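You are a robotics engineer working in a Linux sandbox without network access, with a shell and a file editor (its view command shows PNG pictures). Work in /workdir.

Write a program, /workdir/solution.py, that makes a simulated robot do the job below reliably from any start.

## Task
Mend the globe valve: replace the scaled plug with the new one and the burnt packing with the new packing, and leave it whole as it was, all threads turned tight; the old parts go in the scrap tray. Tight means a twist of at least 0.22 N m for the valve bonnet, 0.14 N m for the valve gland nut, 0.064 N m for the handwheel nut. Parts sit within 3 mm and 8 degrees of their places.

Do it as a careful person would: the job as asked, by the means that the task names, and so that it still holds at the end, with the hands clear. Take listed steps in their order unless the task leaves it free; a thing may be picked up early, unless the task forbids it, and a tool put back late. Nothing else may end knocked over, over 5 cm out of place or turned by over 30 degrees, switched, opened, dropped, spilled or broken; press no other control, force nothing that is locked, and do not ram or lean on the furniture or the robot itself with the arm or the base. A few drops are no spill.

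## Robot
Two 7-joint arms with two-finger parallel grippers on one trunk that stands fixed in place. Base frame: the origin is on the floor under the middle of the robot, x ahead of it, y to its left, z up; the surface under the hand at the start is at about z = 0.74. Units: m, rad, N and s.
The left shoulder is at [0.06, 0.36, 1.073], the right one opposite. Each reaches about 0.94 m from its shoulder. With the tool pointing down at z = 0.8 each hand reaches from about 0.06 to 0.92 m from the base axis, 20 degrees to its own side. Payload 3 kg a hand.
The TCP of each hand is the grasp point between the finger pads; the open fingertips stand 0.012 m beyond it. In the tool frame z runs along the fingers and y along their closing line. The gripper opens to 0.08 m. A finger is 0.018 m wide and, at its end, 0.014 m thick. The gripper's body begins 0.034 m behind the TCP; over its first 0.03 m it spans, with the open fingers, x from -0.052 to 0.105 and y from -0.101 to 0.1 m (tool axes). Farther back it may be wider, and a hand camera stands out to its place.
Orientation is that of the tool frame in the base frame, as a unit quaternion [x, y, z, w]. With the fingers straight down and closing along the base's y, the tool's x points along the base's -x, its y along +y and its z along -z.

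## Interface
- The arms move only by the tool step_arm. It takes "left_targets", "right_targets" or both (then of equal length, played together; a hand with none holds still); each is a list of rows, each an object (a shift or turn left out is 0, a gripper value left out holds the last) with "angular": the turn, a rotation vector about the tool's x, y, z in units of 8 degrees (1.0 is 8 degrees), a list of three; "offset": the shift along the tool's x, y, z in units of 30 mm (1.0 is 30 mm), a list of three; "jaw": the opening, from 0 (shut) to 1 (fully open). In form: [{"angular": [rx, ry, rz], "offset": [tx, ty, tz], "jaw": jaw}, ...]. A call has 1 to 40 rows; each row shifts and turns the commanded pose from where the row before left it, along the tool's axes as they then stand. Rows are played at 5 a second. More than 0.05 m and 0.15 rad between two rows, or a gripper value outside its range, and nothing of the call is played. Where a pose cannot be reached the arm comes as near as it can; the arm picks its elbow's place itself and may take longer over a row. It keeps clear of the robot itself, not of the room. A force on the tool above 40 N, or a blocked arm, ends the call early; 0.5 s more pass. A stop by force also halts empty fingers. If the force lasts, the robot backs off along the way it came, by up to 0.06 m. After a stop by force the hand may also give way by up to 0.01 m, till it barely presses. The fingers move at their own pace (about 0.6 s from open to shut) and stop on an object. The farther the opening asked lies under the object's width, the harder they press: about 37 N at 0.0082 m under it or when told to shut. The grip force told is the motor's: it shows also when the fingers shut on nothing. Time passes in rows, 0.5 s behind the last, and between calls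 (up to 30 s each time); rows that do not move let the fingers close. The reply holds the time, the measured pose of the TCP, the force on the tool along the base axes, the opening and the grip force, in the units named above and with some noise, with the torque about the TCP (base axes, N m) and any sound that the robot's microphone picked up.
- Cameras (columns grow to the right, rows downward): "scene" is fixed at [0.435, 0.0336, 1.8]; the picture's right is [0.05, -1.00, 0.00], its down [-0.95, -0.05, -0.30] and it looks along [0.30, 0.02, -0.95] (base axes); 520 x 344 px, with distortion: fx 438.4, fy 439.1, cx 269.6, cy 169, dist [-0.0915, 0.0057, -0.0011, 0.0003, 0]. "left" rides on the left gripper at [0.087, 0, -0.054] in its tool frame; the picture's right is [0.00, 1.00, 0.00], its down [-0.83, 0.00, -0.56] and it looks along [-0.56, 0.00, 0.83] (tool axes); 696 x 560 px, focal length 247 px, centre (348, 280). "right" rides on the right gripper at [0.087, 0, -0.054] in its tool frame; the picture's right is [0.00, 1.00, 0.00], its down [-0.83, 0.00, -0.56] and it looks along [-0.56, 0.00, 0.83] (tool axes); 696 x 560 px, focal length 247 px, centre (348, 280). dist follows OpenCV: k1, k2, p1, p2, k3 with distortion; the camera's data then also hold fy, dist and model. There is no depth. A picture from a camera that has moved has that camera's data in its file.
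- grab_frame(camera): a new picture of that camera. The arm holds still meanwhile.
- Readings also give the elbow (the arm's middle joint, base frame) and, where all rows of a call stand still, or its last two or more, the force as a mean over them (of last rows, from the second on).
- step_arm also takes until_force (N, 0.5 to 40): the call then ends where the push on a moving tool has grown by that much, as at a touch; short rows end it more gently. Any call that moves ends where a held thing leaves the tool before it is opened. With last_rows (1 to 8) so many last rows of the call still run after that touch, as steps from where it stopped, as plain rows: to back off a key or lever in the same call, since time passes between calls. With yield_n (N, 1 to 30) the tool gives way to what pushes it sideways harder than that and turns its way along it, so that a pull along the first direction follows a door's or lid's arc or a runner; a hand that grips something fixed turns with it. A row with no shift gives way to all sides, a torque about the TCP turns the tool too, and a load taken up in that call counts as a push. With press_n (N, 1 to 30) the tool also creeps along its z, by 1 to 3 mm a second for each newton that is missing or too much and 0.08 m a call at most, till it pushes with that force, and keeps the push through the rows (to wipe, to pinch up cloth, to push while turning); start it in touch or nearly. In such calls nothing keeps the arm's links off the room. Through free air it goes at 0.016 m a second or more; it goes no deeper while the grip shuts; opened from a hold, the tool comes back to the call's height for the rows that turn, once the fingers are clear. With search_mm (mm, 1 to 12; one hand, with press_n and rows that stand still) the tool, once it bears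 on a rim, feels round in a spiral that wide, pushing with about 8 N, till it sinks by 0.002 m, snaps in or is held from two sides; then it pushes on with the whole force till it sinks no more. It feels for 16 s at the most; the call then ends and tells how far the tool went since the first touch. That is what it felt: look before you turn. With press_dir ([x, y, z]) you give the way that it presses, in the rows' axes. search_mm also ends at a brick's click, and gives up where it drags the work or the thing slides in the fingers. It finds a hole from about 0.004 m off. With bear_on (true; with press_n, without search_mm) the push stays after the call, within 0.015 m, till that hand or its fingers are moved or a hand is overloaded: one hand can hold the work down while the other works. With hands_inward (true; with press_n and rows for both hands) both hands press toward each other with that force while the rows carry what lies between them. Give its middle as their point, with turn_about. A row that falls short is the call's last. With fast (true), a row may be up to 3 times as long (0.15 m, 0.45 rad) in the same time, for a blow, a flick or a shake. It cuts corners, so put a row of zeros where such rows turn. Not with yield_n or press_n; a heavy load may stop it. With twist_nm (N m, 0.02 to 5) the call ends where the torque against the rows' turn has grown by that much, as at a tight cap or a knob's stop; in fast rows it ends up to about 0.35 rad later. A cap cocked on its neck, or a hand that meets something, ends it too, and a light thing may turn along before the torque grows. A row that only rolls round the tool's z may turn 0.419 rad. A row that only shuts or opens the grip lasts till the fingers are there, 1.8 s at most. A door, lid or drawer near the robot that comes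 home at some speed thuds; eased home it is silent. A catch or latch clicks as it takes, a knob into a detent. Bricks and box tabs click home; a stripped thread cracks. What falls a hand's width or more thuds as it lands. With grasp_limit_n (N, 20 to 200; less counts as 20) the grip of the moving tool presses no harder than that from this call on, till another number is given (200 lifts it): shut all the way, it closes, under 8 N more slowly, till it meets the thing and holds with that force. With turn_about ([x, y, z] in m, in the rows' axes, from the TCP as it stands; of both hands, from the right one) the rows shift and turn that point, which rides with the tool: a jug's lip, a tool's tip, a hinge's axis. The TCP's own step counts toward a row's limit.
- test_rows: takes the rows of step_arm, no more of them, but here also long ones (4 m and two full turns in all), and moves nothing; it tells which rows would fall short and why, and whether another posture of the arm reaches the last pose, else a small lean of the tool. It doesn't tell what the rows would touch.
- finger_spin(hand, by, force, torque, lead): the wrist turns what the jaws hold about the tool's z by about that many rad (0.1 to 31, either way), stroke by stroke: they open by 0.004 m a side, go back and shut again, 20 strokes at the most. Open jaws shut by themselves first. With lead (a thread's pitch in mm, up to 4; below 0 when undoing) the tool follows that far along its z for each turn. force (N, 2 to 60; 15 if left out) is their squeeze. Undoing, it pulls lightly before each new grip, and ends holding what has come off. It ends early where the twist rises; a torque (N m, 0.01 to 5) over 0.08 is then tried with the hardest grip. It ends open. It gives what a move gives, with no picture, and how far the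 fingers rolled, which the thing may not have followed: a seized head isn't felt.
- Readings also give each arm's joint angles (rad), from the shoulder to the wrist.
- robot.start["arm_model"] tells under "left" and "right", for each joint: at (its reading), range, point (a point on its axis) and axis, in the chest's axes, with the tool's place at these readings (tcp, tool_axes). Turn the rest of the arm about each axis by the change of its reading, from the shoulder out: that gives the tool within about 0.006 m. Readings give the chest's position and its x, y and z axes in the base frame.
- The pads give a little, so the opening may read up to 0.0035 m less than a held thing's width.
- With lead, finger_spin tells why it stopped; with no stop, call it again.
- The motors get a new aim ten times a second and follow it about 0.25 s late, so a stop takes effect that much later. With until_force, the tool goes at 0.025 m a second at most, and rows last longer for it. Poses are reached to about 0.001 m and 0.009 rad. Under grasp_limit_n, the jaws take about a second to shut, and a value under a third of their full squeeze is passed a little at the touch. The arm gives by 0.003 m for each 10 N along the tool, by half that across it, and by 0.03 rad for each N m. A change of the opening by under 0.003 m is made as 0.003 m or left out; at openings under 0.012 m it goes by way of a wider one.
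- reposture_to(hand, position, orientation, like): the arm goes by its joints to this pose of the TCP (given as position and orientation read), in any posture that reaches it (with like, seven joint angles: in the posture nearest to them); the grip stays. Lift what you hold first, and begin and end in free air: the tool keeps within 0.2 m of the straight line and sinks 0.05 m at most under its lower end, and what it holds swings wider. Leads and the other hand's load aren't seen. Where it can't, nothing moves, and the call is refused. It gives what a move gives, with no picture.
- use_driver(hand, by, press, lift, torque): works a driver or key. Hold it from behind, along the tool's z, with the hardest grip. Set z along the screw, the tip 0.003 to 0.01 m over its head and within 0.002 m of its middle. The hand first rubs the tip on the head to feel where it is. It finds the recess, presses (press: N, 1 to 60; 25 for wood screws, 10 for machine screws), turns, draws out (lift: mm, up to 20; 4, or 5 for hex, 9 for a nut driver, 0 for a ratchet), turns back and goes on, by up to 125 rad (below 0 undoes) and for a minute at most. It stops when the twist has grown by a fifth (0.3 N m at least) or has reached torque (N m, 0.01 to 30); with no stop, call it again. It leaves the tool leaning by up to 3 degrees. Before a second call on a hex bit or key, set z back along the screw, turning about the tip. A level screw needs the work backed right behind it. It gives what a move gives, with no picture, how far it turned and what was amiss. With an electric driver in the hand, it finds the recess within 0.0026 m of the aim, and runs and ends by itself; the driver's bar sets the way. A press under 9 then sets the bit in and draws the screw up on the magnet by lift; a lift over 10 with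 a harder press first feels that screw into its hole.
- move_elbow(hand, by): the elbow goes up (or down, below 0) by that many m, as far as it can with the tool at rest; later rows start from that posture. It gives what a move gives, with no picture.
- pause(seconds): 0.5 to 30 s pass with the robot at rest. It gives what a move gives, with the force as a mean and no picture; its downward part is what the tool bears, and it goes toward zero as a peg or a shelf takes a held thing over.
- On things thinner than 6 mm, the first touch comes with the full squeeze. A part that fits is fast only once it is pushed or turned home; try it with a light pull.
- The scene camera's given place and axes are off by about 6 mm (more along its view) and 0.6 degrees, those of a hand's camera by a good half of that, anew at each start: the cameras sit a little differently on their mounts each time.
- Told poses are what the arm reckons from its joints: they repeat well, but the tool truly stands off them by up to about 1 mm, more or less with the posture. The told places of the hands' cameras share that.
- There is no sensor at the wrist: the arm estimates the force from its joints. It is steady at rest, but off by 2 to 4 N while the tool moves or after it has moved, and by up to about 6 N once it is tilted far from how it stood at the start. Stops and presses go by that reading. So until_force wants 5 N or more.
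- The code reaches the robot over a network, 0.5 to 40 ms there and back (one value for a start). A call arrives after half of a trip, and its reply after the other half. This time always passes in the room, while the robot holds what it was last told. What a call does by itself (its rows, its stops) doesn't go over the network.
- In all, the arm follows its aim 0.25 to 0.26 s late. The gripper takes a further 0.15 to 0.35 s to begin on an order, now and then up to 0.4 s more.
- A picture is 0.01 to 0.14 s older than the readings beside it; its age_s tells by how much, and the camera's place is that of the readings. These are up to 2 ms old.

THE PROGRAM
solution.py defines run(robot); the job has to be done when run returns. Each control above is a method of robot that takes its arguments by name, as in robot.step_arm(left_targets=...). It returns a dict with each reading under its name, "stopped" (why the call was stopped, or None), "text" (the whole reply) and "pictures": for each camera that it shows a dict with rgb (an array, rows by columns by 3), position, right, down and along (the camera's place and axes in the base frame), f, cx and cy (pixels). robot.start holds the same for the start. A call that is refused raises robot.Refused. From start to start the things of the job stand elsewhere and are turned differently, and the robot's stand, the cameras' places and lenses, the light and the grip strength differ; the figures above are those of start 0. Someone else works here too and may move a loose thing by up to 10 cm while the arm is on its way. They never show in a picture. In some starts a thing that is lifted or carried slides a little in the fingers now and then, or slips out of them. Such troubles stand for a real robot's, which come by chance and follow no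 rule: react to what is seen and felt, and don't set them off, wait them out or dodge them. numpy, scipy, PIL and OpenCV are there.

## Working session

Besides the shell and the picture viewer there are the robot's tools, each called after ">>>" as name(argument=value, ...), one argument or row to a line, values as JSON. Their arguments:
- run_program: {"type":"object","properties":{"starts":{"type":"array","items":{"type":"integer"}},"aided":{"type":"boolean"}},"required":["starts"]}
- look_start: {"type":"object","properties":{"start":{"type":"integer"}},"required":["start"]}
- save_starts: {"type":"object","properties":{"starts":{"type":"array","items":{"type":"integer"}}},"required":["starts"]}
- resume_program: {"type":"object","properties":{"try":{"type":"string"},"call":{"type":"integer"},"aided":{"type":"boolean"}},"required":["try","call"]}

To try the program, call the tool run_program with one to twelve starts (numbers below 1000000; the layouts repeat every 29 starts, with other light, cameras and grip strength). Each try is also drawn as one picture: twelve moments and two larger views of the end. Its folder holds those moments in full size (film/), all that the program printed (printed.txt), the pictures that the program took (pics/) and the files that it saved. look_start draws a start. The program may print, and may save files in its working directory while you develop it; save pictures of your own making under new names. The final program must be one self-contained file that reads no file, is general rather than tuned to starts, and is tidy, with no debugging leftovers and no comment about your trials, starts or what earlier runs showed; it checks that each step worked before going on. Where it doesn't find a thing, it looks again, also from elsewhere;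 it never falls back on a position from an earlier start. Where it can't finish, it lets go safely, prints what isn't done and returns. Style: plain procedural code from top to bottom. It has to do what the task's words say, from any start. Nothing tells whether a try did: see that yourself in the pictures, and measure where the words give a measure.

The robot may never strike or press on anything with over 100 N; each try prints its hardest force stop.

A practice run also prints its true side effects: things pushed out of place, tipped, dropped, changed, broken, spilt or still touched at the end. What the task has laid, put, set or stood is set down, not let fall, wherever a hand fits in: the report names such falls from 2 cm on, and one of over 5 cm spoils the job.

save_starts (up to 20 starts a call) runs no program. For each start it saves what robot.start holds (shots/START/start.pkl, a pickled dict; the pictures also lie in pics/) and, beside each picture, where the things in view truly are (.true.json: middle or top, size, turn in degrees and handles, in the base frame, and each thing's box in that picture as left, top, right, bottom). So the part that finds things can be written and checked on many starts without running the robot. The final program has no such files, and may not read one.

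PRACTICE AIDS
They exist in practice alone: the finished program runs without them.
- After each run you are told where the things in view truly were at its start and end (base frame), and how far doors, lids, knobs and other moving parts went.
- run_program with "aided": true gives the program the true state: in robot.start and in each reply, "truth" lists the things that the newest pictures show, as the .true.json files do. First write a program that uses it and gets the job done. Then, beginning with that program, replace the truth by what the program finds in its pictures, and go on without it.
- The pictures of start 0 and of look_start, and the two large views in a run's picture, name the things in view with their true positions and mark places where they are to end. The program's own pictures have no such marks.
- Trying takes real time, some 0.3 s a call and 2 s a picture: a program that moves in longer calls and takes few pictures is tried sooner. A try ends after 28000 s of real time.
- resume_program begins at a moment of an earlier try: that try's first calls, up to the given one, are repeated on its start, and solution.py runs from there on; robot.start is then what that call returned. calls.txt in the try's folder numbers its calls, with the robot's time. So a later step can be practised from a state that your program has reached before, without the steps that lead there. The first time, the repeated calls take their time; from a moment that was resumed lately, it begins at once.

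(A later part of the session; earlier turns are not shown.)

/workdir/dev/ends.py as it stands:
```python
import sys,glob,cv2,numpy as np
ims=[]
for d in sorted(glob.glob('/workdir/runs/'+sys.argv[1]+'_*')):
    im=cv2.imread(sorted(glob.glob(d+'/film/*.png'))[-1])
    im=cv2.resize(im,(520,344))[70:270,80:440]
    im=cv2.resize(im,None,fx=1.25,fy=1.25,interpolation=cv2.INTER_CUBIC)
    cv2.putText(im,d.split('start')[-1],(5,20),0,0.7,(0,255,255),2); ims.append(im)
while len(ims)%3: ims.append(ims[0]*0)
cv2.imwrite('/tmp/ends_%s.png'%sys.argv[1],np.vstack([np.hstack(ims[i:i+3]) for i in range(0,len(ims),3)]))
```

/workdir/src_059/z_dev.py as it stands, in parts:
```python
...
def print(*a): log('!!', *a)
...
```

>>> run_program(
  starts=[2000,2001,2002,2003,2004,2005,2006,2007,2008,2009,2010,2011],
)

```text
start 2000: the program ran to its end; ended at 1084 s after 662 calls; force stops 0; side effects: none; picture: runs/062_start2000/film.png
truly, at the start (base frame, m): new plug middle [0.702, 0.151, 0.774], turned 86.0 degrees; new packing middle [0.79, 0.329, 0.745], turned 147.0 degrees; red handwheel middle [0.635, -0.02, 0.9], turned -90.0 degrees; wheel washer middle [0.635, -0.02, 0.907], turned -90.0 degrees; valve bonnet middle [0.635, -0.02, 0.836], turned -90.0 degrees; valve gland nut middle [0.635, -0.02, 0.868], turned -90.0 degrees; handwheel nut middle [0.635, -0.02, 0.916], turned -90.0 degrees; globe scrap top [0.658, -0.271, 0.744], turned -111.0 degrees; scrap tray middle [0.658, -0.271, 0.751], turned -111.0 degrees
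truly, at the end (base frame, m): valve spindle middle [0.634, -0.02, 0.87], turned -97.0 degrees; red handwheel middle [0.634, -0.02, 0.9], turned -91.0 degrees; wheel washer middle [0.635, -0.02, 0.907], turned -80.0 degrees; valve bonnet middle [0.634, -0.02, 0.836], turned -8.0 degrees; valve gland nut middle [0.634, -0.02, 0.868], turned 135.0 degrees; handwheel nut middle [0.634, -0.02, 0.916], turned 155.0 degrees; scaled plug middle [0.649, -0.289, 0.769], turned -113.0 degrees; burnt packing middle [0.663, -0.254, 0.749], turned 2.0 degrees; globe scrap top [0.658, -0.271, 0.744], turned -111.0 degrees; yellow duster middle [0.418, -0.745, 0.759], its own corners [[0.522, -0.824, 0.756], [0.455, -0.727, 0.743], [0.415, -0.589, 0.741], [0.335, -0.833, 0.741]], 35% lying open
Setback while trying to fit the handwheel: the wheel has moved.
The valve is mended.

start 2001: the program ran to its end; ended at 1305 s after 717 calls; force stops 0; side effects: none; picture: runs/062_start2001/film.png
truly, at the start (base frame, m): new plug middle [0.866, 0.223, 0.765], turned -129.0 degrees; new packing middle [0.867, 0.365, 0.745], turned -106.0 degrees; red handwheel middle [0.735, 0.03, 0.9], turned -90.0 degrees; wheel washer middle [0.735, 0.03, 0.907], turned -90.0 degrees; valve bonnet middle [0.735, 0.03, 0.836], turned -90.0 degrees; valve gland nut middle [0.735, 0.03, 0.868], turned -90.0 degrees; handwheel nut middle [0.735, 0.03, 0.916], turned -90.0 degrees; globe scrap top [0.709, -0.191, 0.744], turned -68.0 degrees; scrap tray middle [0.709, -0.191, 0.751], turned -68.0 degrees
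truly, at the end (base frame, m): valve spindle middle [0.734, 0.03, 0.87], turned -90.0 degrees; red handwheel middle [0.734, 0.031, 0.9], turned -88.0 degrees; wheel washer middle [0.734, 0.031, 0.907], turned -91.0 degrees; valve bonnet middle [0.734, 0.03, 0.836], turned -77.0 degrees; valve gland nut middle [0.734, 0.03, 0.868], turned 123.0 degrees; handwheel nut middle [0.734, 0.03, 0.916], turned 160.0 degrees; scaled plug middle [0.716, -0.212, 0.769], turned -107.0 degrees; burnt packing middle [0.7, -0.174, 0.749], turned -148.0 degrees; globe scrap top [0.709, -0.191, 0.744], turned -68.0 degrees; yellow duster middle [0.518, -0.695, 0.759], its own corners [[0.622, -0.774, 0.756], [0.555, -0.677, 0.743], [0.515, -0.539, 0.741], [0.435, -0.783, 0.741]], 35% lying open
Setback while trying to fit the washer: the fingers shut to 0.0 mm, which is not the washer.
The valve is mended.

start 2002: the program ran to its end; ended at 1075 s after 639 calls; force stops 0; side effects: none; picture: runs/062_start2002/film.png
truly, at the start (base frame, m): new plug middle [0.574, 0.22, 0.774], turned 75.0 degrees; new packing middle [0.648, 0.367, 0.745], turned 31.0 degrees; valve spindle middle [0.635, -0.02, 0.87], turned -90.0 degrees; red handwheel middle [0.635, -0.02, 0.9], turned -90.0 degrees; wheel washer middle [0.635, -0.02, 0.907], turned -90.0 degrees; valve bonnet middle [0.635, -0.02, 0.836], turned -90.0 degrees; valve gland nut middle [0.635, -0.02, 0.868], turned -90.0 degrees; handwheel nut middle [0.635, -0.02, 0.916], turned -90.0 degrees; globe scrap top [0.661, -0.273, 0.744], turned -114.0 degrees; valve spares board middle [0.622, 0.217, 0.75], turned -85.0 degrees; scrap tray middle [0.661, -0.273, 0.751], turned -114.0 degrees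; globe valve body middle [0.635, -0.02, 0.781], turned -90.0 degrees
truly, at the end (base frame, m): valve spindle middle [0.634, -0.02, 0.87], turned -90.0 degrees; red handwheel middle [0.634, -0.019, 0.9], turned -92.0 degrees; wheel washer middle [0.633, -0.019, 0.907], turned -102.0 degrees; valve bonnet middle [0.634, -0.02, 0.836], turned -7.0 degrees; valve gland nut middle [0.634, -0.02, 0.868], turned 142.0 degrees; handwheel nut middle [0.634, -0.02, 0.916], turned 159.0 degrees; scaled plug middle [0.652, -0.29, 0.769], turned -114.0 degrees; burnt packing middle [0.668, -0.253, 0.749], turned 6.0 degrees; globe scrap top [0.661, -0.273, 0.744], turned -114.0 degrees; yellow duster middle [0.418, -0.745, 0.759], its own corners [[0.522, -0.824, 0.756], [0.455, -0.727, 0.743], [0.415, -0.589, 0.741], [0.335, -0.833, 0.741]], 35% lying open
Setback while trying to fit the new packing: the new packing has moved.
The valve is mended.

start 2003: the program ran to its end; ended at 1096 s after 648 calls; force stops 0; side effects: none; picture: runs/062_start2003/film.png
truly, at the start (base frame, m): new plug middle [0.761, 0.09, 0.765], turned -78.0 degrees; new packing middle [0.726, 0.356, 0.754], turned 167.0 degrees; red handwheel middle [0.635, 0.03, 0.9], turned -90.0 degrees; wheel washer middle [0.635, 0.03, 0.907], turned -90.0 degrees; valve bonnet middle [0.635, 0.03, 0.836], turned -90.0 degrees; valve gland nut middle [0.635, 0.03, 0.868], turned -90.0 degrees; handwheel nut middle [0.635, 0.03, 0.916], turned -90.0 degrees; globe scrap top [0.659, -0.199, 0.744], turned -100.0 degrees; valve spares board middle [0.644, 0.311, 0.75], turned -74.0 degrees
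truly, at the end (base frame, m): valve spindle middle [0.636, 0.03, 0.87], turned -87.0 degrees; red handwheel middle [0.636, 0.03, 0.9], turned -87.0 degrees; wheel washer middle [0.637, 0.03, 0.907], turned -67.0 degrees; valve bonnet middle [0.636, 0.03, 0.836], turned 5.0 degrees; valve gland nut middle [0.636, 0.03, 0.868], turned 91.0 degrees; handwheel nut middle [0.636, 0.03, 0.916], turned -40.0 degrees; scaled plug middle [0.656, -0.218, 0.769], turned -112.0 degrees; burnt packing middle [0.664, -0.179, 0.749], turned 11.0 degrees; globe scrap top [0.659, -0.199, 0.744], turned -100.0 degrees; yellow duster middle [0.418, -0.695, 0.759], its own corners [[0.521, -0.775, 0.756], [0.454, -0.677, 0.743], [0.415, -0.539, 0.741], [0.335, -0.784, 0.741]], 35% lying open
The valve is mended.

start 2004: the program ran to its end; ended at 1232 s after 772 calls; force stops 0; side effects: none; picture: runs/062_start2004/film.png
truly, at the start (base frame, m): new plug middle [0.679, 0.36, 0.774], turned 156.0 degrees; new packing middle [0.908, 0.369, 0.745], turned 25.0 degrees; red handwheel middle [0.735, 0.08, 0.9], turned -90.0 degrees; wheel washer middle [0.735, 0.08, 0.907], turned -90.0 degrees; valve bonnet middle [0.735, 0.08, 0.836], turned -90.0 degrees; valve gland nut middle [0.735, 0.08, 0.868], turned -90.0 degrees; handwheel nut middle [0.735, 0.08, 0.916], turned -90.0 degrees; globe scrap top [0.745, -0.167, 0.744], turned -54.0 degrees
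truly, at the end (base frame, m): valve spindle middle [0.734, 0.08, 0.87], turned -90.0 degrees; red handwheel middle [0.735, 0.08, 0.9], turned -91.0 degrees; wheel washer middle [0.735, 0.08, 0.907], turned -38.0 degrees; valve bonnet middle [0.734, 0.08, 0.836], turned 2.0 degrees; valve gland nut middle [0.734, 0.08, 0.868], turned 106.0 degrees; handwheel nut middle [0.734, 0.08, 0.916], turned -71.0 degrees; scaled plug middle [0.755, -0.184, 0.769], turned -100.0 degrees; burnt packing middle [0.73, -0.151, 0.749], turned -75.0 degrees; globe scrap top [0.745, -0.167, 0.744], turned -54.0 degrees; yellow duster middle [0.518, -0.645, 0.759], its own corners [[0.622, -0.724, 0.756], [0.555, -0.627, 0.743], [0.515, -0.489, 0.741], [0.435, -0.733, 0.741]], 35% lying open
Setback while trying to fit the new packing: the new packing has moved.
The valve is mended.

start 2005: the program ran to its end; ended at 1103 s after 670 calls; force stops 0; side effects: none; picture: runs/062_start2005/film.png
truly, at the start (base frame, m): new plug middle [0.821, 0.319, 0.765], turned 92.0 degrees; new packing middle [0.576, 0.137, 0.745], turned 3.0 degrees; red handwheel middle [0.685, 0.03, 0.9], turned -90.0 degrees; wheel washer middle [0.685, 0.03, 0.907], turned -90.0 degrees; valve bonnet middle [0.685, 0.03, 0.836], turned -90.0 degrees; valve gland nut middle [0.685, 0.03, 0.868], turned -90.0 degrees; handwheel nut middle [0.685, 0.03, 0.916], turned -90.0 degrees; globe scrap top [0.716, -0.219, 0.744], turned -74.0 degrees; scrap tray middle [0.716, -0.219, 0.751], turned -74.0 degrees; valve spares board middle [0.661, 0.311, 0.75], turned -102.0 degrees
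truly, at the end (base frame, m): valve spindle middle [0.686, 0.031, 0.87], turned -91.0 degrees; red handwheel middle [0.687, 0.031, 0.9], turned -91.0 degrees; wheel washer middle [0.686, 0.031, 0.907], turned -86.0 degrees; valve bonnet middle [0.686, 0.031, 0.836], turned -14.0 degrees; valve gland nut middle [0.686, 0.031, 0.868], turned 87.0 degrees; handwheel nut middle [0.686, 0.031, 0.916], turned 164.0 degrees; scaled plug middle [0.725, -0.238, 0.769], turned -113.0 degrees; burnt packing middle [0.714, -0.199, 0.749], turned 168.0 degrees; globe scrap top [0.716, -0.219, 0.744], turned -74.0 degrees; yellow duster middle [0.468, -0.695, 0.759], its own corners [[0.571, -0.775, 0.756], [0.504, -0.677, 0.743], [0.465, -0.539, 0.741], [0.385, -0.784, 0.741]], 35% lying open
Setback while trying to lift out the bonnet and the spindle: the spindle is caught on the valve.
The valve is mended.

start 2006: the program ran to its end; ended at 1074 s after 644 calls; force stops 0; side effects: none; picture: runs/062_start2006/film.png
truly, at the start (base frame, m): new plug middle [0.723, 0.392, 0.774], turned 55.0 degrees; new packing middle [0.696, 0.257, 0.754], turned -51.0 degrees; red handwheel middle [0.635, 0.03, 0.9], turned -90.0 degrees; wheel washer middle [0.635, 0.03, 0.907], turned -90.0 degrees; valve bonnet middle [0.635, 0.03, 0.836], turned -90.0 degrees; valve gland nut middle [0.635, 0.03, 0.868], turned -90.0 degrees; handwheel nut middle [0.635, 0.03, 0.916], turned -90.0 degrees; globe scrap top [0.615, -0.176, 0.744], turned -71.0 degrees; valve spares board middle [0.659, 0.304, 0.75], turned -80.0 degrees
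truly, at the end (base frame, m): valve spindle middle [0.634, 0.03, 0.87], turned -93.0 degrees; red handwheel middle [0.633, 0.03, 0.9], turned -90.0 degrees; wheel washer middle [0.634, 0.029, 0.907], turned -72.0 degrees; valve bonnet middle [0.634, 0.03, 0.836], turned 0.0 degrees; valve gland nut middle [0.634, 0.03, 0.868], turned 90.0 degrees; handwheel nut middle [0.634, 0.03, 0.916], turned 163.0 degrees; scaled plug middle [0.621, -0.195, 0.769], turned -108.0 degrees; burnt packing middle [0.607, -0.157, 0.749], turned 49.0 degrees; globe scrap top [0.615, -0.176, 0.744], turned -71.0 degrees; yellow duster middle [0.418, -0.695, 0.759], its own corners [[0.521, -0.775, 0.756], [0.454, -0.677, 0.743], [0.415, -0.539, 0.741], [0.335, -0.784, 0.741]], 35% lying open
The valve is mended.

start 2007: the program ran to its end; ended at 1131 s after 688 calls; force stops 0; side effects: none; picture: runs/062_start2007/film.png
truly, at the start (base frame, m): new plug middle [0.68, 0.357, 0.774], turned 134.0 degrees; new packing middle [0.791, 0.272, 0.745], turned -124.0 degrees; red handwheel middle [0.635, 0.03, 0.9], turned -90.0 degrees; wheel washer middle [0.635, 0.03, 0.907], turned -90.0 degrees; valve bonnet middle [0.635, 0.03, 0.836], turned -90.0 degrees; valve gland nut middle [0.635, 0.03, 0.868], turned -90.0 degrees; handwheel nut middle [0.635, 0.03, 0.916], turned -90.0 degrees; globe scrap top [0.668, -0.178, 0.744], turned -69.0 degrees; valve spares board middle [0.641, 0.28, 0.75], turned -96.0 degrees; scrap tray middle [0.668, -0.178, 0.751], turned -69.0 degrees
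truly, at the end (base frame, m): valve spindle middle [0.635, 0.03, 0.87], turned -91.0 degrees; red handwheel middle [0.635, 0.03, 0.9], turned -91.0 degrees; wheel washer middle [0.635, 0.03, 0.907], turned -88.0 degrees; valve bonnet middle [0.635, 0.029, 0.836], turned -1.0 degrees; valve gland nut middle [0.635, 0.029, 0.868], turned 89.0 degrees; handwheel nut middle [0.635, 0.03, 0.916], turned 175.0 degrees; scaled plug middle [0.677, -0.199, 0.769], turned -111.0 degrees; burnt packing middle [0.664, -0.16, 0.749], turned -75.0 degrees; globe scrap top [0.668, -0.178, 0.744], turned -69.0 degrees; yellow duster middle [0.418, -0.695, 0.759], its own corners [[0.522, -0.774, 0.756], [0.455, -0.677, 0.743], [0.415, -0.539, 0.741], [0.335, -0.783, 0.741]], 35% lying open
Setback while trying to take off the handwheel nut: the nut slipped in the fingers.
The valve is mended.

start 2008: the program ran to its end; ended at 1061 s after 640 calls; force stops 0; side effects: none; picture: runs/062_start2008/film.png
truly, at the start (base frame, m): new plug middle [0.574, 0.202, 0.774], turned -107.0 degrees; new packing middle [0.755, 0.268, 0.745], turned 64.0 degrees; red handwheel middle [0.635, -0.02, 0.9], turned -90.0 degrees; wheel washer middle [0.635, -0.02, 0.907], turned -90.0 degrees; valve bonnet middle [0.635, -0.02, 0.836], turned -90.0 degrees; valve gland nut middle [0.635, -0.02, 0.868], turned -90.0 degrees; handwheel nut middle [0.635, -0.02, 0.916], turned -90.0 degrees; globe scrap top [0.608, -0.223, 0.744], turned -89.0 degrees; scrap tray middle [0.608, -0.223, 0.751], turned -89.0 degrees; valve spares board middle [0.613, 0.218, 0.75], turned -92.0 degrees
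truly, at the end (base frame, m): valve spindle middle [0.634, -0.02, 0.87], turned -94.0 degrees; red handwheel middle [0.634, -0.02, 0.9], turned -90.0 degrees; wheel washer middle [0.634, -0.02, 0.907], turned -87.0 degrees; valve bonnet middle [0.634, -0.02, 0.836], turned -7.0 degrees; valve gland nut middle [0.634, -0.02, 0.868], turned 169.0 degrees; handwheel nut middle [0.634, -0.02, 0.916], turned 155.0 degrees; scaled plug middle [0.609, -0.243, 0.769], turned -93.0 degrees; burnt packing middle [0.608, -0.204, 0.749], turned 29.0 degrees; globe scrap top [0.608, -0.223, 0.744], turned -89.0 degrees; yellow duster middle [0.418, -0.745, 0.759], its own corners [[0.521, -0.825, 0.756], [0.454, -0.727, 0.743], [0.415, -0.589, 0.741], [0.335, -0.834, 0.741]], 35% lying open
Setback while trying to tighten the gland nut and, through it, the bonnet: the gland has moved.
The valve is mended.

start 2009: the program ran to its end; ended at 1099 s after 657 calls; force stops 0; side effects: none; picture: runs/062_start2009/film.png
truly, at the start (base frame, m): new plug middle [0.832, 0.174, 0.765], turned 71.0 degrees; new packing middle [0.773, -0.044, 0.745], turned -161.0 degrees; red handwheel middle [0.685, -0.12, 0.9], turned -90.0 degrees; wheel washer middle [0.685, -0.12, 0.907], turned -90.0 degrees; valve bonnet middle [0.685, -0.12, 0.836], turned -90.0 degrees; valve gland nut middle [0.685, -0.12, 0.868], turned -90.0 degrees; handwheel nut middle [0.685, -0.12, 0.916], turned -90.0 degrees; globe scrap top [0.719, -0.324, 0.744], turned -88.0 degrees; valve spares board middle [0.66, 0.163, 0.75], turned -98.0 degrees; globe valve body middle [0.685, -0.12, 0.781], turned -90.0 degrees
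truly, at the end (base frame, m): valve spindle middle [0.684, -0.119, 0.87], turned -96.0 degrees; red handwheel middle [0.684, -0.119, 0.9], turned -92.0 degrees; wheel washer middle [0.684, -0.12, 0.907], turned -78.0 degrees; valve bonnet middle [0.684, -0.12, 0.836], turned -19.0 degrees; valve gland nut middle [0.684, -0.12, 0.868], turned 76.0 degrees; handwheel nut middle [0.684, -0.119, 0.916], turned -82.0 degrees; scaled plug middle [0.72, -0.344, 0.769], turned -111.0 degrees; burnt packing middle [0.719, -0.304, 0.749], turned -101.0 degrees; globe scrap top [0.719, -0.324, 0.744], turned -88.0 degrees
The valve is mended.

start 2010: the program ran to its end; ended at 1132 s after 689 calls; force stops 0; side effects: none; picture: runs/062_start2010/film.png
truly, at the start (base frame, m): new plug middle [0.637, 0.198, 0.774], turned -159.0 degrees; new packing middle [0.583, 0.041, 0.745], turned -4.0 degrees; red handwheel middle [0.685, -0.07, 0.9], turned -90.0 degrees; wheel washer middle [0.685, -0.07, 0.907], turned -90.0 degrees; valve bonnet middle [0.685, -0.07, 0.836], turned -90.0 degrees; valve gland nut middle [0.685, -0.07, 0.868], turned -90.0 degrees; handwheel nut middle [0.685, -0.07, 0.916], turned -90.0 degrees; globe scrap top [0.716, -0.301, 0.744], turned -94.0 degrees; valve spares board middle [0.69, 0.188, 0.75], turned -88.0 degrees
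truly, at the end (base frame, m): valve spindle middle [0.683, -0.071, 0.87], turned -93.0 degrees; red handwheel middle [0.684, -0.07, 0.9], turned -89.0 degrees; wheel washer middle [0.684, -0.071, 0.907], turned -89.0 degrees; valve bonnet middle [0.683, -0.071, 0.836], turned -12.0 degrees; valve gland nut middle [0.683, -0.071, 0.868], turned 110.0 degrees; handwheel nut middle [0.683, -0.071, 0.916], turned 153.0 degrees; scaled plug middle [0.715, -0.32, 0.769], turned -110.0 degrees; burnt packing middle [0.717, -0.28, 0.749], turned 33.0 degrees; globe scrap top [0.716, -0.301, 0.744], turned -94.0 degrees
Setback while trying to take off the gland nut: the gland slipped in the fingers.
Setback while trying to fit the gland follower: the fingers shut to 0.0 mm, which is not the follower.
The valve is mended.

start 2011: the program ran to its end; ended at 1202 s after 690 calls; force stops 0; side effects: none; picture: runs/062_start2011/film.png
truly, at the start (base frame, m): new plug middle [0.695, 0.234, 0.765], turned -90.0 degrees; new packing middle [0.83, 0.114, 0.745], turned -127.0 degrees; red handwheel middle [0.685, -0.12, 0.9], turned -90.0 degrees; wheel washer middle [0.685, -0.12, 0.907], turned -90.0 degrees; valve bonnet middle [0.685, -0.12, 0.836], turned -90.0 degrees; valve gland nut middle [0.685, -0.12, 0.868], turned -90.0 degrees; handwheel nut middle [0.685, -0.12, 0.916], turned -90.0 degrees; globe scrap top [0.66, -0.339, 0.744], turned -89.0 degrees; scrap tray middle [0.66, -0.339, 0.751], turned -89.0 degrees; globe valve body middle [0.685, -0.12, 0.781], turned -90.0 degrees
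truly, at the end (base frame, m): valve spindle middle [0.685, -0.12, 0.87], turned -89.0 degrees; red handwheel middle [0.685, -0.12, 0.9], turned -89.0 degrees; wheel washer middle [0.684, -0.12, 0.907], turned -85.0 degrees; valve bonnet middle [0.685, -0.12, 0.836], turned -17.0 degrees; valve gland nut middle [0.685, -0.12, 0.868], turned 78.0 degrees; handwheel nut middle [0.685, -0.12, 0.916], turned -73.0 degrees; scaled plug middle [0.66, -0.359, 0.769], turned -111.0 degrees; burnt packing middle [0.659, -0.319, 0.749], turned 33.0 degrees; globe scrap top [0.66, -0.339, 0.744], turned -89.0 degrees
The valve is mended.
```

```bash
cd /workdir && python dev/ends.py 062 && cat dev/tight2.py | head -40 && grep -n "finger_spin" runs/062_start2001/calls.txt | cut -c1-260; echo; grep -n "finger_spin" runs/062_start2002/calls.txt | cut -c1-260
```

```text
_tighten = tighten
def tighten(hand, name, torque):
    _tighten(hand, name, torque)
    def angles():
        look(hand)
        return np.array([KNOWN[NAMES[k]].get('yaw') for k in (('bonnet', 'gland') if name == 'gland' else ('spindle', 'nut'))])
    a = angles()
    call('finger_spin', hand=hand, by=2.5, force=30, torque=torque * 1.9, lead=1000 * THREADS[name][1]); adopt_measured(hand)
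    log('@TQ', name, angles() - a, link['readings']['time'])
546:546 898.2 s finger_spin
548:548 913.1 s finger_spin
550:550 928.0 s finger_spin
552:552 944.5 s finger_spin
554:554 959.8 s finger_spin
556:556 984.0 s finger_spin
558:558 999.2 s finger_spin
560:560 1014.7 s finger_spin
562:562 1030.1 s finger_spin
564:564 1045.0 s finger_spin
566:566 1058.6 s finger_spin
693:693 1268.2 s finger_spin
695:695 1281.0 s finger_spin

502:502 828.4 s finger_spin
504:504 843.6 s finger_spin
506:506 856.7 s finger_spin
615:615 1039.1 s finger_spin
617:617 1051.8 s finger_spin
```

View /tmp/ends_062.png

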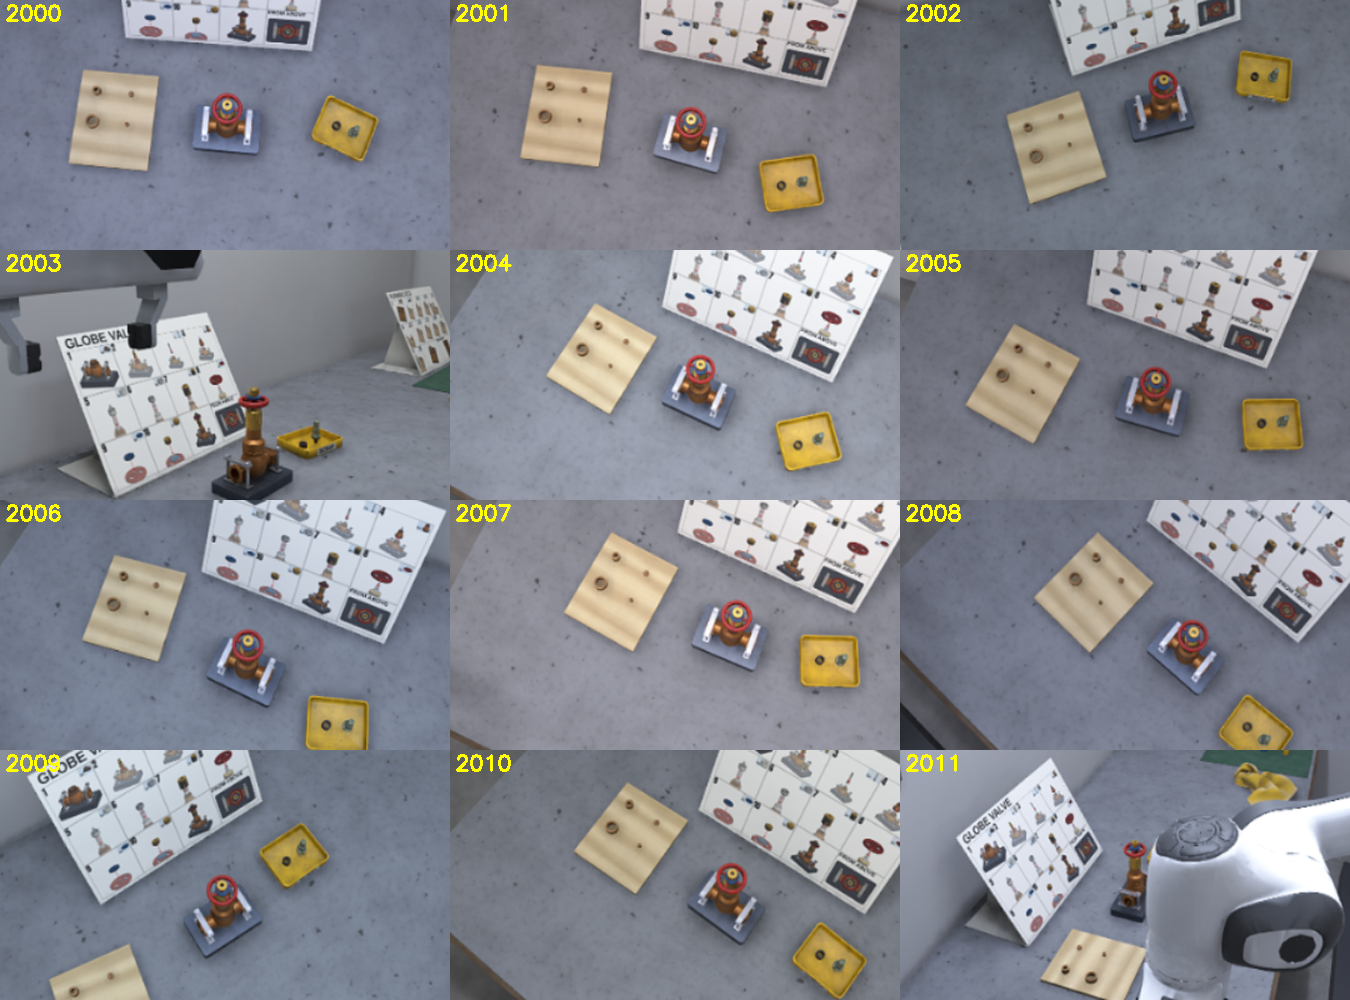

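```bash
cd /workdir && cat dev/probe_gland.py; echo ------; cat dev/nutprobe.py; echo ------; sed -n 540,575p runs/062_start2001/calls.txt; cat runs/051*/printed.txt 2>/dev/null | head -30; grep -h "@TQ" runs/*/log.txt | head -20
```

```text
import re
def angles(robot):
    robot.pause(seconds=0.5)
    t = {x['name']: x for x in robot.grab_frame(camera='right')['truth']}
    return {k: (t[k].get('yaw'), t[k]['centre'][2]) for k in ('valve bonnet', 'valve gland nut') if k in t}
def run(robot):
    print(angles(robot))
    for T in (0.24, 0.28, 0.33, 0.6):
        r = robot.finger_spin(hand='right', by=1.5, force=30, torque=T, lead=1.3)
        print(T, [l for l in r['text'].split('\n') if not l.startswith(('time', 'left_', 'right_', 'chest', 'stops'))])
        print(angles(robot))
------
def probe():
    hand = valve_hands()[0]
    def rel():
        look(hand)
        s, n = (KNOWN[NAMES[k]].get('yaw') for k in ('spindle', 'nut'))
        return int((n - s) % 360)
    def grip():
        hold_wheel(OTHER[hand]); descend_on(hand, 'nut', mid_yaw(hand, scene['valve']))
    def back():
        move(hand, make_pose(on_axis(PARTS['nut']['seat'] + PARTS['nut']['grip']), mid_yaw(hand, scene['valve'])), turn=0.4, before=[jaw_row(0.03)], fast=True)
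    grip()
    for wiggle in (0, 1):
        for T in (0.075, 0.10, 0.13, 0.17):
            back(); tighten(hand, 'nut', 0.13); a = rel()
            if wiggle:
                release_wheel()
                ahead = bearing(hand, scene['valve'])
                descend_on(hand, 'wheel', ahead)
                move(hand, *[make_pose(aim[hand][:3], ahead + x) for x in (0.3, -0.14, 0.0)], turn=0.04, before=[jaw_row(0)], after=[{}, {}, jaw_row(clearing('wheel'))])
                grip()
            back(); b = rel()
            r = call('finger_spin', hand=hand, by=-0.7, force=30, torque=T); adopt_measured(hand)
            builtins.print('turned' if wiggle else 'fresh', T, 'reached' if 'torque asked' in r['text'] else 'NOT reached', a, b, rel())
STEPS[-1] = ('probe', probe)
------
540 857.1 s step_arm
541 860.0 s step_arm
542 863.9 s step_arm
543 865.8 s step_arm
544 867.1 s step_arm
545 868.3 s step_arm
546 898.2 s finger_spin
547 898.9 s step_arm
548 913.1 s finger_spin
549 913.8 s step_arm
550 928.0 s finger_spin
551 928.7 s step_arm
552 944.5 s finger_spin
553 945.3 s step_arm
554 959.8 s finger_spin
555 960.5 s step_arm
556 984.0 s finger_spin
557 984.7 s step_arm
558 999.2 s finger_spin
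559 999.9 s step_arm
560 1014.7 s finger_spin
561 1015.4 s step_arm
562 1030.1 s finger_spin
563 1030.8 s step_arm
564 1045.0 s finger_spin
565 1045.7 s step_arm
566 1058.6 s finger_spin
567 1059.6 s step_arm
568 1060.9 s step_arm
569 1061.9 s pause
570 1061.9 s grab_frame
571 1062.9 s step_arm
572 1064.1 s step_arm
573 1065.1 s pause
574 1065.1 s grab_frame
575 1066.4 s step_arm
{'valve bonnet': (-1.0, 0.836), 'valve gland nut': (2.0, 0.868)}
0.24 ['fingers rolled: 0.035', 'strokes: 2', 'stopped: the twist at the wrist rose to the torque asked for']
{'valve bonnet': (-1.0, 0.836), 'valve gland nut': (2.0, 0.868)}
0.28 ['fingers rolled: 0.384', 'strokes: 2', 'stopped: the twist at the wrist rose to the torque asked for']
{'valve bonnet': (-1.0, 0.836), 'valve gland nut': (2.0, 0.868)}
0.33 ['fingers rolled: 0.506', 'strokes: 2', 'stopped: the twist at the wrist rose to the torque asked for']
{'valve bonnet': (-1.0, 0.836), 'valve gland nut': (2.0, 0.868)}
0.6 ['fingers rolled: 1.501', 'strokes: 2']
{'valve bonnet': (-1.0, 0.836), 'valve gland nut': (2.0, 0.868)}
@TQ gland 0.1 [('bonnet', -7.0), ('gland', 141.0), ('nut', -7.0), ('wheel', -90.0)]
@TQ gland 0.14 [('bonnet', -7.0), ('gland', 142.0), ('nut', -7.0), ('wheel', -90.0)]
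@TQ gland 0.18 [('bonnet', -7.0), ('gland', 144.0), ('nut', -7.0), ('wheel', -90.0)]
@TQ gland 0.22 [('bonnet', -7.0), ('gland', -175.0), ('nut', -7.0), ('wheel', -90.0)]
@TQ gland 0.26 [('bonnet', -7.0), ('gland', -135.0), ('nut', -7.0), ('wheel', -90.0)]
@TQ gland 0.3 [('bonnet', -7.0), ('gland', -95.0), ('nut', -7.0), ('wheel', -90.0)]
@TQ gland 0.34 [('bonnet', -7.0), ('gland', -54.0), ('nut', -7.0), ('wheel', -90.0)]
@TQ gland 0.4 [('bonnet', -7.0), ('gland', -15.0), ('nut', -7.0), ('wheel', -90.0)]
@TQ gland 0.14 [('bonnet', -7.0), ('gland', 139.0), ('nut', -7.0), ('wheel', -90.0)]
@TQ gland 0.22 [('bonnet', -7.0), ('gland', 139.0), ('nut', -7.0), ('wheel', -90.0)]
@TQ gland 0.26 [('bonnet', -7.0), ('gland', 139.0), ('nut', -7.0), ('wheel', -90.0)]
@TQ gland 0.3 [('bonnet', -7.0), ('gland', 139.0), ('nut', -7.0), ('wheel', -90.0)]
@TQ gland 0.33 [('bonnet', -7.0), ('gland', 139.0), ('nut', -7.0), ('wheel', -90.0)]
@TQ gland 0.38 [('bonnet', -7.0), ('gland', 139.0), ('nut', -7.0), ('wheel', -90.0)]
@TQ gland 0.44 [('bonnet', -7.0), ('gland', 139.0), ('nut', -7.0), ('wheel', -90.0)]
@TQ gland 0.5 [('bonnet', -7.0), ('gland', 139.0), ('nut', -7.0), ('wheel', -90.0)]
@TQ nut 0.04 [('bonnet', -7.0), ('gland', 139.0), ('nut', -179.0), ('wheel', -82.0)]
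@TQ nut 0.064 [('bonnet', -7.0), ('gland', 139.0), ('nut', -169.0), ('wheel', -82.0)]
@TQ nut 0.08 [('bonnet', -7.0), ('gland', 139.0), ('nut', -129.0), ('wheel', -82.0)]
@TQ nut 0.1 [('bonnet', -7.0), ('gland', 139.0), ('nut', -108.0), ('wheel', -82.0)]
```

```bash
cd /workdir && cat > solution.py <<'EOF'
def angles(robot, hand):
    robot.pause(seconds=0.5)
    t = {x['name']: x for x in robot.grab_frame(camera=hand)['truth']}
    return {k: (t[k].get('yaw'), t[k].get('centre', [0, 0, 0])[2]) for k in t if k in ('valve bonnet', 'valve gland nut', 'globe valve body', 'valve spindle')}
def run(robot):
    hand = min(('left', 'right'), key=lambda h: robot.start[h + '_position'][2])
    print(hand, angles(robot, hand))
    for by, T in ((1.5, 0.24), (1.5, 0.28), (1.5, 0.33), (-0.7, 0.15), (-0.7, 0.2)):
        r = robot.finger_spin(hand=hand, by=by, force=30, torque=T)
        print(by, T, [l for l in r['text'].split('\n') if not l.startswith(('time', 'left_', 'right_', 'left j', 'right j', 'chest', 'stops'))])
        print(angles(robot, hand))
EOF
```

```text
(no output)
```

>>> resume_program(
  try="062_start2001",
  call=566,
  aided=true,
)

```text
start 2001: the program ran to its end; ended at 1139 s after 17 calls; force stops 0; side effects: none; picture: runs/063_start2001/film.png
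truly, at the start (base frame, m): new plug middle [0.866, 0.223, 0.765], turned -129.0 degrees; new packing middle [0.867, 0.365, 0.745], turned -106.0 degrees; red handwheel middle [0.735, 0.03, 0.9], turned -90.0 degrees; wheel washer middle [0.735, 0.03, 0.907], turned -90.0 degrees; valve bonnet middle [0.735, 0.03, 0.836], turned -90.0 degrees; valve gland nut middle [0.735, 0.03, 0.868], turned -90.0 degrees; handwheel nut middle [0.735, 0.03, 0.916], turned -90.0 degrees; globe scrap top [0.709, -0.191, 0.744], turned -68.0 degrees; scrap tray middle [0.709, -0.191, 0.751], turned -68.0 degrees
truly, at the end (base frame, m): new plug middle [0.734, 0.03, 0.813], turned -172.0 degrees; new packing middle [0.734, 0.03, 0.866], turned -170.0 degrees; valve spindle middle [0.734, 0.03, 0.87], turned -82.0 degrees; red handwheel middle [0.606, 0.091, 0.745], turned -80.0 degrees; wheel washer middle [0.605, -0.07, 0.742], turned -91.0 degrees; valve bonnet middle [0.734, 0.03, 0.836], turned -77.0 degrees; valve gland nut middle [0.734, 0.03, 0.868], turned 128.0 degrees; handwheel nut middle [0.604, 0.01, 0.746], turned -12.0 degrees; scaled plug middle [0.716, -0.212, 0.769], turned -107.0 degrees; burnt packing middle [0.7, -0.174, 0.749], turned -148.0 degrees; globe scrap top [0.709, -0.191, 0.744], turned -68.0 degrees; globe valve body middle [0.734, 0.03, 0.781], turned -90.0 degrees; scrap tray middle [0.709, -0.191, 0.751], turned -68.0 degrees; globe valve leaflet middle [1.011, -0.012, 0.873], turned -87.0 degrees; valve spares board middle [0.723, 0.303, 0.75], turned -81.0 degrees
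right {'valve spindle': (-82.0, 0.87), 'valve bonnet': (-77.0, 0.836), 'valve gland nut': (123.0, 0.868), 'globe valve body': (-90.0, 0.781)}
1.5 0.24 ['fingers rolled: 0.017', 'strokes: 2', 'stopped: the twist at the wrist rose to the torque asked for']
{'valve spindle': (-82.0, 0.87), 'valve bonnet': (-77.0, 0.836), 'valve gland nut': (123.0, 0.868), 'globe valve body': (-90.0, 0.781)}
1.5 0.28 ['fingers rolled: 0.367', 'strokes: 2', 'stopped: the twist at the wrist rose to the torque asked for']
{'valve spindle': (-82.0, 0.87), 'valve bonnet': (-77.0, 0.836), 'valve gland nut': (123.0, 0.868), 'globe valve body': (-90.0, 0.781)}
1.5 0.33 ['fingers rolled: 0.506', 'strokes: 2', 'stopped: the twist at the wrist rose to the torque asked for']
{'valve spindle': (-82.0, 0.87), 'valve bonnet': (-77.0, 0.836), 'valve gland nut': (123.0, 0.868), 'globe valve body': (-90.0, 0.781)}
-0.7 0.15 ['fingers rolled: -0.017', 'strokes: 2', 'stopped: the twist at the wrist rose to the torque asked for']
{'valve spindle': (-82.0, 0.87), 'valve bonnet': (-77.0, 0.836), 'valve gland nut': (126.0, 0.868), 'globe valve body': (-90.0, 0.781)}
-0.7 0.2 ['fingers rolled: -0.017', 'strokes: 2', 'stopped: the twist at the wrist rose to the torque asked for']
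{'valve spindle': (-82.0, 0.87), 'valve bonnet': (-77.0, 0.836), 'valve gland nut': (128.0, 0.868), 'globe valve body': (-90.0, 0.781)}
```

```bash
cd /workdir && cp final_060.py solution.py && cat runs/063*/printed.txt
```

```text
right {'valve spindle': (-82.0, 0.87), 'valve bonnet': (-77.0, 0.836), 'valve gland nut': (123.0, 0.868), 'globe valve body': (-90.0, 0.781)}
1.5 0.24 ['fingers rolled: 0.017', 'strokes: 2', 'stopped: the twist at the wrist rose to the torque asked for']
{'valve spindle': (-82.0, 0.87), 'valve bonnet': (-77.0, 0.836), 'valve gland nut': (123.0, 0.868), 'globe valve body': (-90.0, 0.781)}
1.5 0.28 ['fingers rolled: 0.367', 'strokes: 2', 'stopped: the twist at the wrist rose to the torque asked for']
{'valve spindle': (-82.0, 0.87), 'valve bonnet': (-77.0, 0.836), 'valve gland nut': (123.0, 0.868), 'globe valve body': (-90.0, 0.781)}
1.5 0.33 ['fingers rolled: 0.506', 'strokes: 2', 'stopped: the twist at the wrist rose to the torque asked for']
{'valve spindle': (-82.0, 0.87), 'valve bonnet': (-77.0, 0.836), 'valve gland nut': (123.0, 0.868), 'globe valve body': (-90.0, 0.781)}
-0.7 0.15 ['fingers rolled: -0.017', 'strokes: 2', 'stopped: the twist at the wrist rose to the torque asked for']
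{'valve spindle': (-82.0, 0.87), 'valve bonnet': (-77.0, 0.836), 'valve gland nut': (126.0, 0.868), 'globe valve body': (-90.0, 0.781)}
-0.7 0.2 ['fingers rolled: -0.017', 'strokes: 2', 'stopped: the twist at the wrist rose to the torque asked for']
{'valve spindle': (-82.0, 0.87), 'valve bonnet': (-77.0, 0.836), 'valve gland nut': (128.0, 0.868), 'globe valve body': (-90.0, 0.781)}
```

```bash
cd /workdir && cmp solution.py runs/062_start2011/solution.py && echo "identical to the tried file" && python -m py_compile solution.py && grep -nE "truth|open\(|pickle|imwrite|/workdir|TODO|debug|trial|earlier run" solution.py; grep -n "#" solution.py | grep -v "# ------" | cut -c1-170 | head -70; cat runs/062_start20*/printed.txt | sort | uniq -c
```

```text
identical to the tried file
611:        def errors(trial):
612:            misses = ((project(view, outline_of(trial).mean(1)) - target) * normal).sum(1)
613:            return np.append(weight * misses / (1 + misses ** 2) ** 0.25, 2 * (trial - guess) / spread)
643:    values = settle(view, lambda trial: pads @ roll(trial).T + trial[:3], [*shifts[scores.argmax()], 0],
806:        shift = settle(view, lambda trial: outline + trial, shift, np.array([0.003, 0.003, 0.0001]))
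19:CLEARANCE = 0.014   # how much wider than a part the fingers open to pass round it
20:TIGHT = 100     # the cost of a pose in which the hand barely fits
22:CHROMA = 2.0    # how much more a change of hue counts toward an edge than one of brightness
23:FAINT = 0.015   # the slope of brightness, per pixel, at which an edge begins to count
24:CRISP = 0.05    # the slope of an edge that is more than a shadow's
26:# Metres. grip: the TCP over the part's foot; seat: the foot over the table in the whole valve.
27:# least: the score at which a fit in a picture counts as that part.
42:# The tilts, in degrees, at which parts can lie that do not simply lie level.
44:# Half sections of the turned parts: radius and height in millimetres.
60:# Logarithms of brightness, red over green and green over blue, all against the table; their spreads; and the mean
61:# likeness to that colour over a part in plain view.
74:SHADES = (0.0, 0.3, 0.6)    # how much the hand's shadow may take off the brightness
75:# Turns of each thread and its pitch.
88:link = {}        # the robot and its newest readings
89:aim = {}         # hand: pose as x, y, z, yaw and the two parts of its lean
90:command = {}     # hand: position and axes that the robot has been told to hold
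91:held = {}        # hand: name, foot and axes of the part in the tool's frame
92:loose = {}       # name: foot, axes and floor of a part that is off the valve
93:lost = {}        # name: where a part that has to be looked for was last
94:dropped = set()  # parts that have slipped from the fingers and have not been set down since
95:fitted = {}      # name: height of the foot over the table, for parts on the valve
96:opinions = {}    # name: a place, and for each look at the part there which axes it spoke for and how much
97:cameras = {}     # hand: shift and turn of the camera on its mount, and the table's colour in it
98:scene = {}       # valve, tray, leaflet, the map of the bare table and the first views of it
1121:            if name in ('nut', 'follower'):     # end on, they look much the same lying as standing
1536:    if name == 'washer':    # the fingertips feel for the wheel's rim, to stay just clear of its spokes
1647:    for asked in [torque] * 10 + [0.8 * torque] * 6:    # weak fingers slip a little under the full torque
      1 Setback while trying to fit the gland follower: the fingers shut to 0.0 mm, which is not the follower.
      1 Setback while trying to fit the handwheel: the wheel has moved.
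      2 Setback while trying to fit the new packing: the new packing has moved.
      1 Setback while trying to fit the washer: the fingers shut to 0.0 mm, which is not the washer.
      1 Setback while trying to lift out the bonnet and the spindle: the spindle is caught on the valve.
      1 Setback while trying to take off the gland nut: the gland slipped in the fingers.
      1 Setback while trying to take off the handwheel nut: the nut slipped in the fingers.
      1 Setback while trying to tighten the gland nut and, through it, the bonnet: the gland has moved.
     12 The valve is mended.
```

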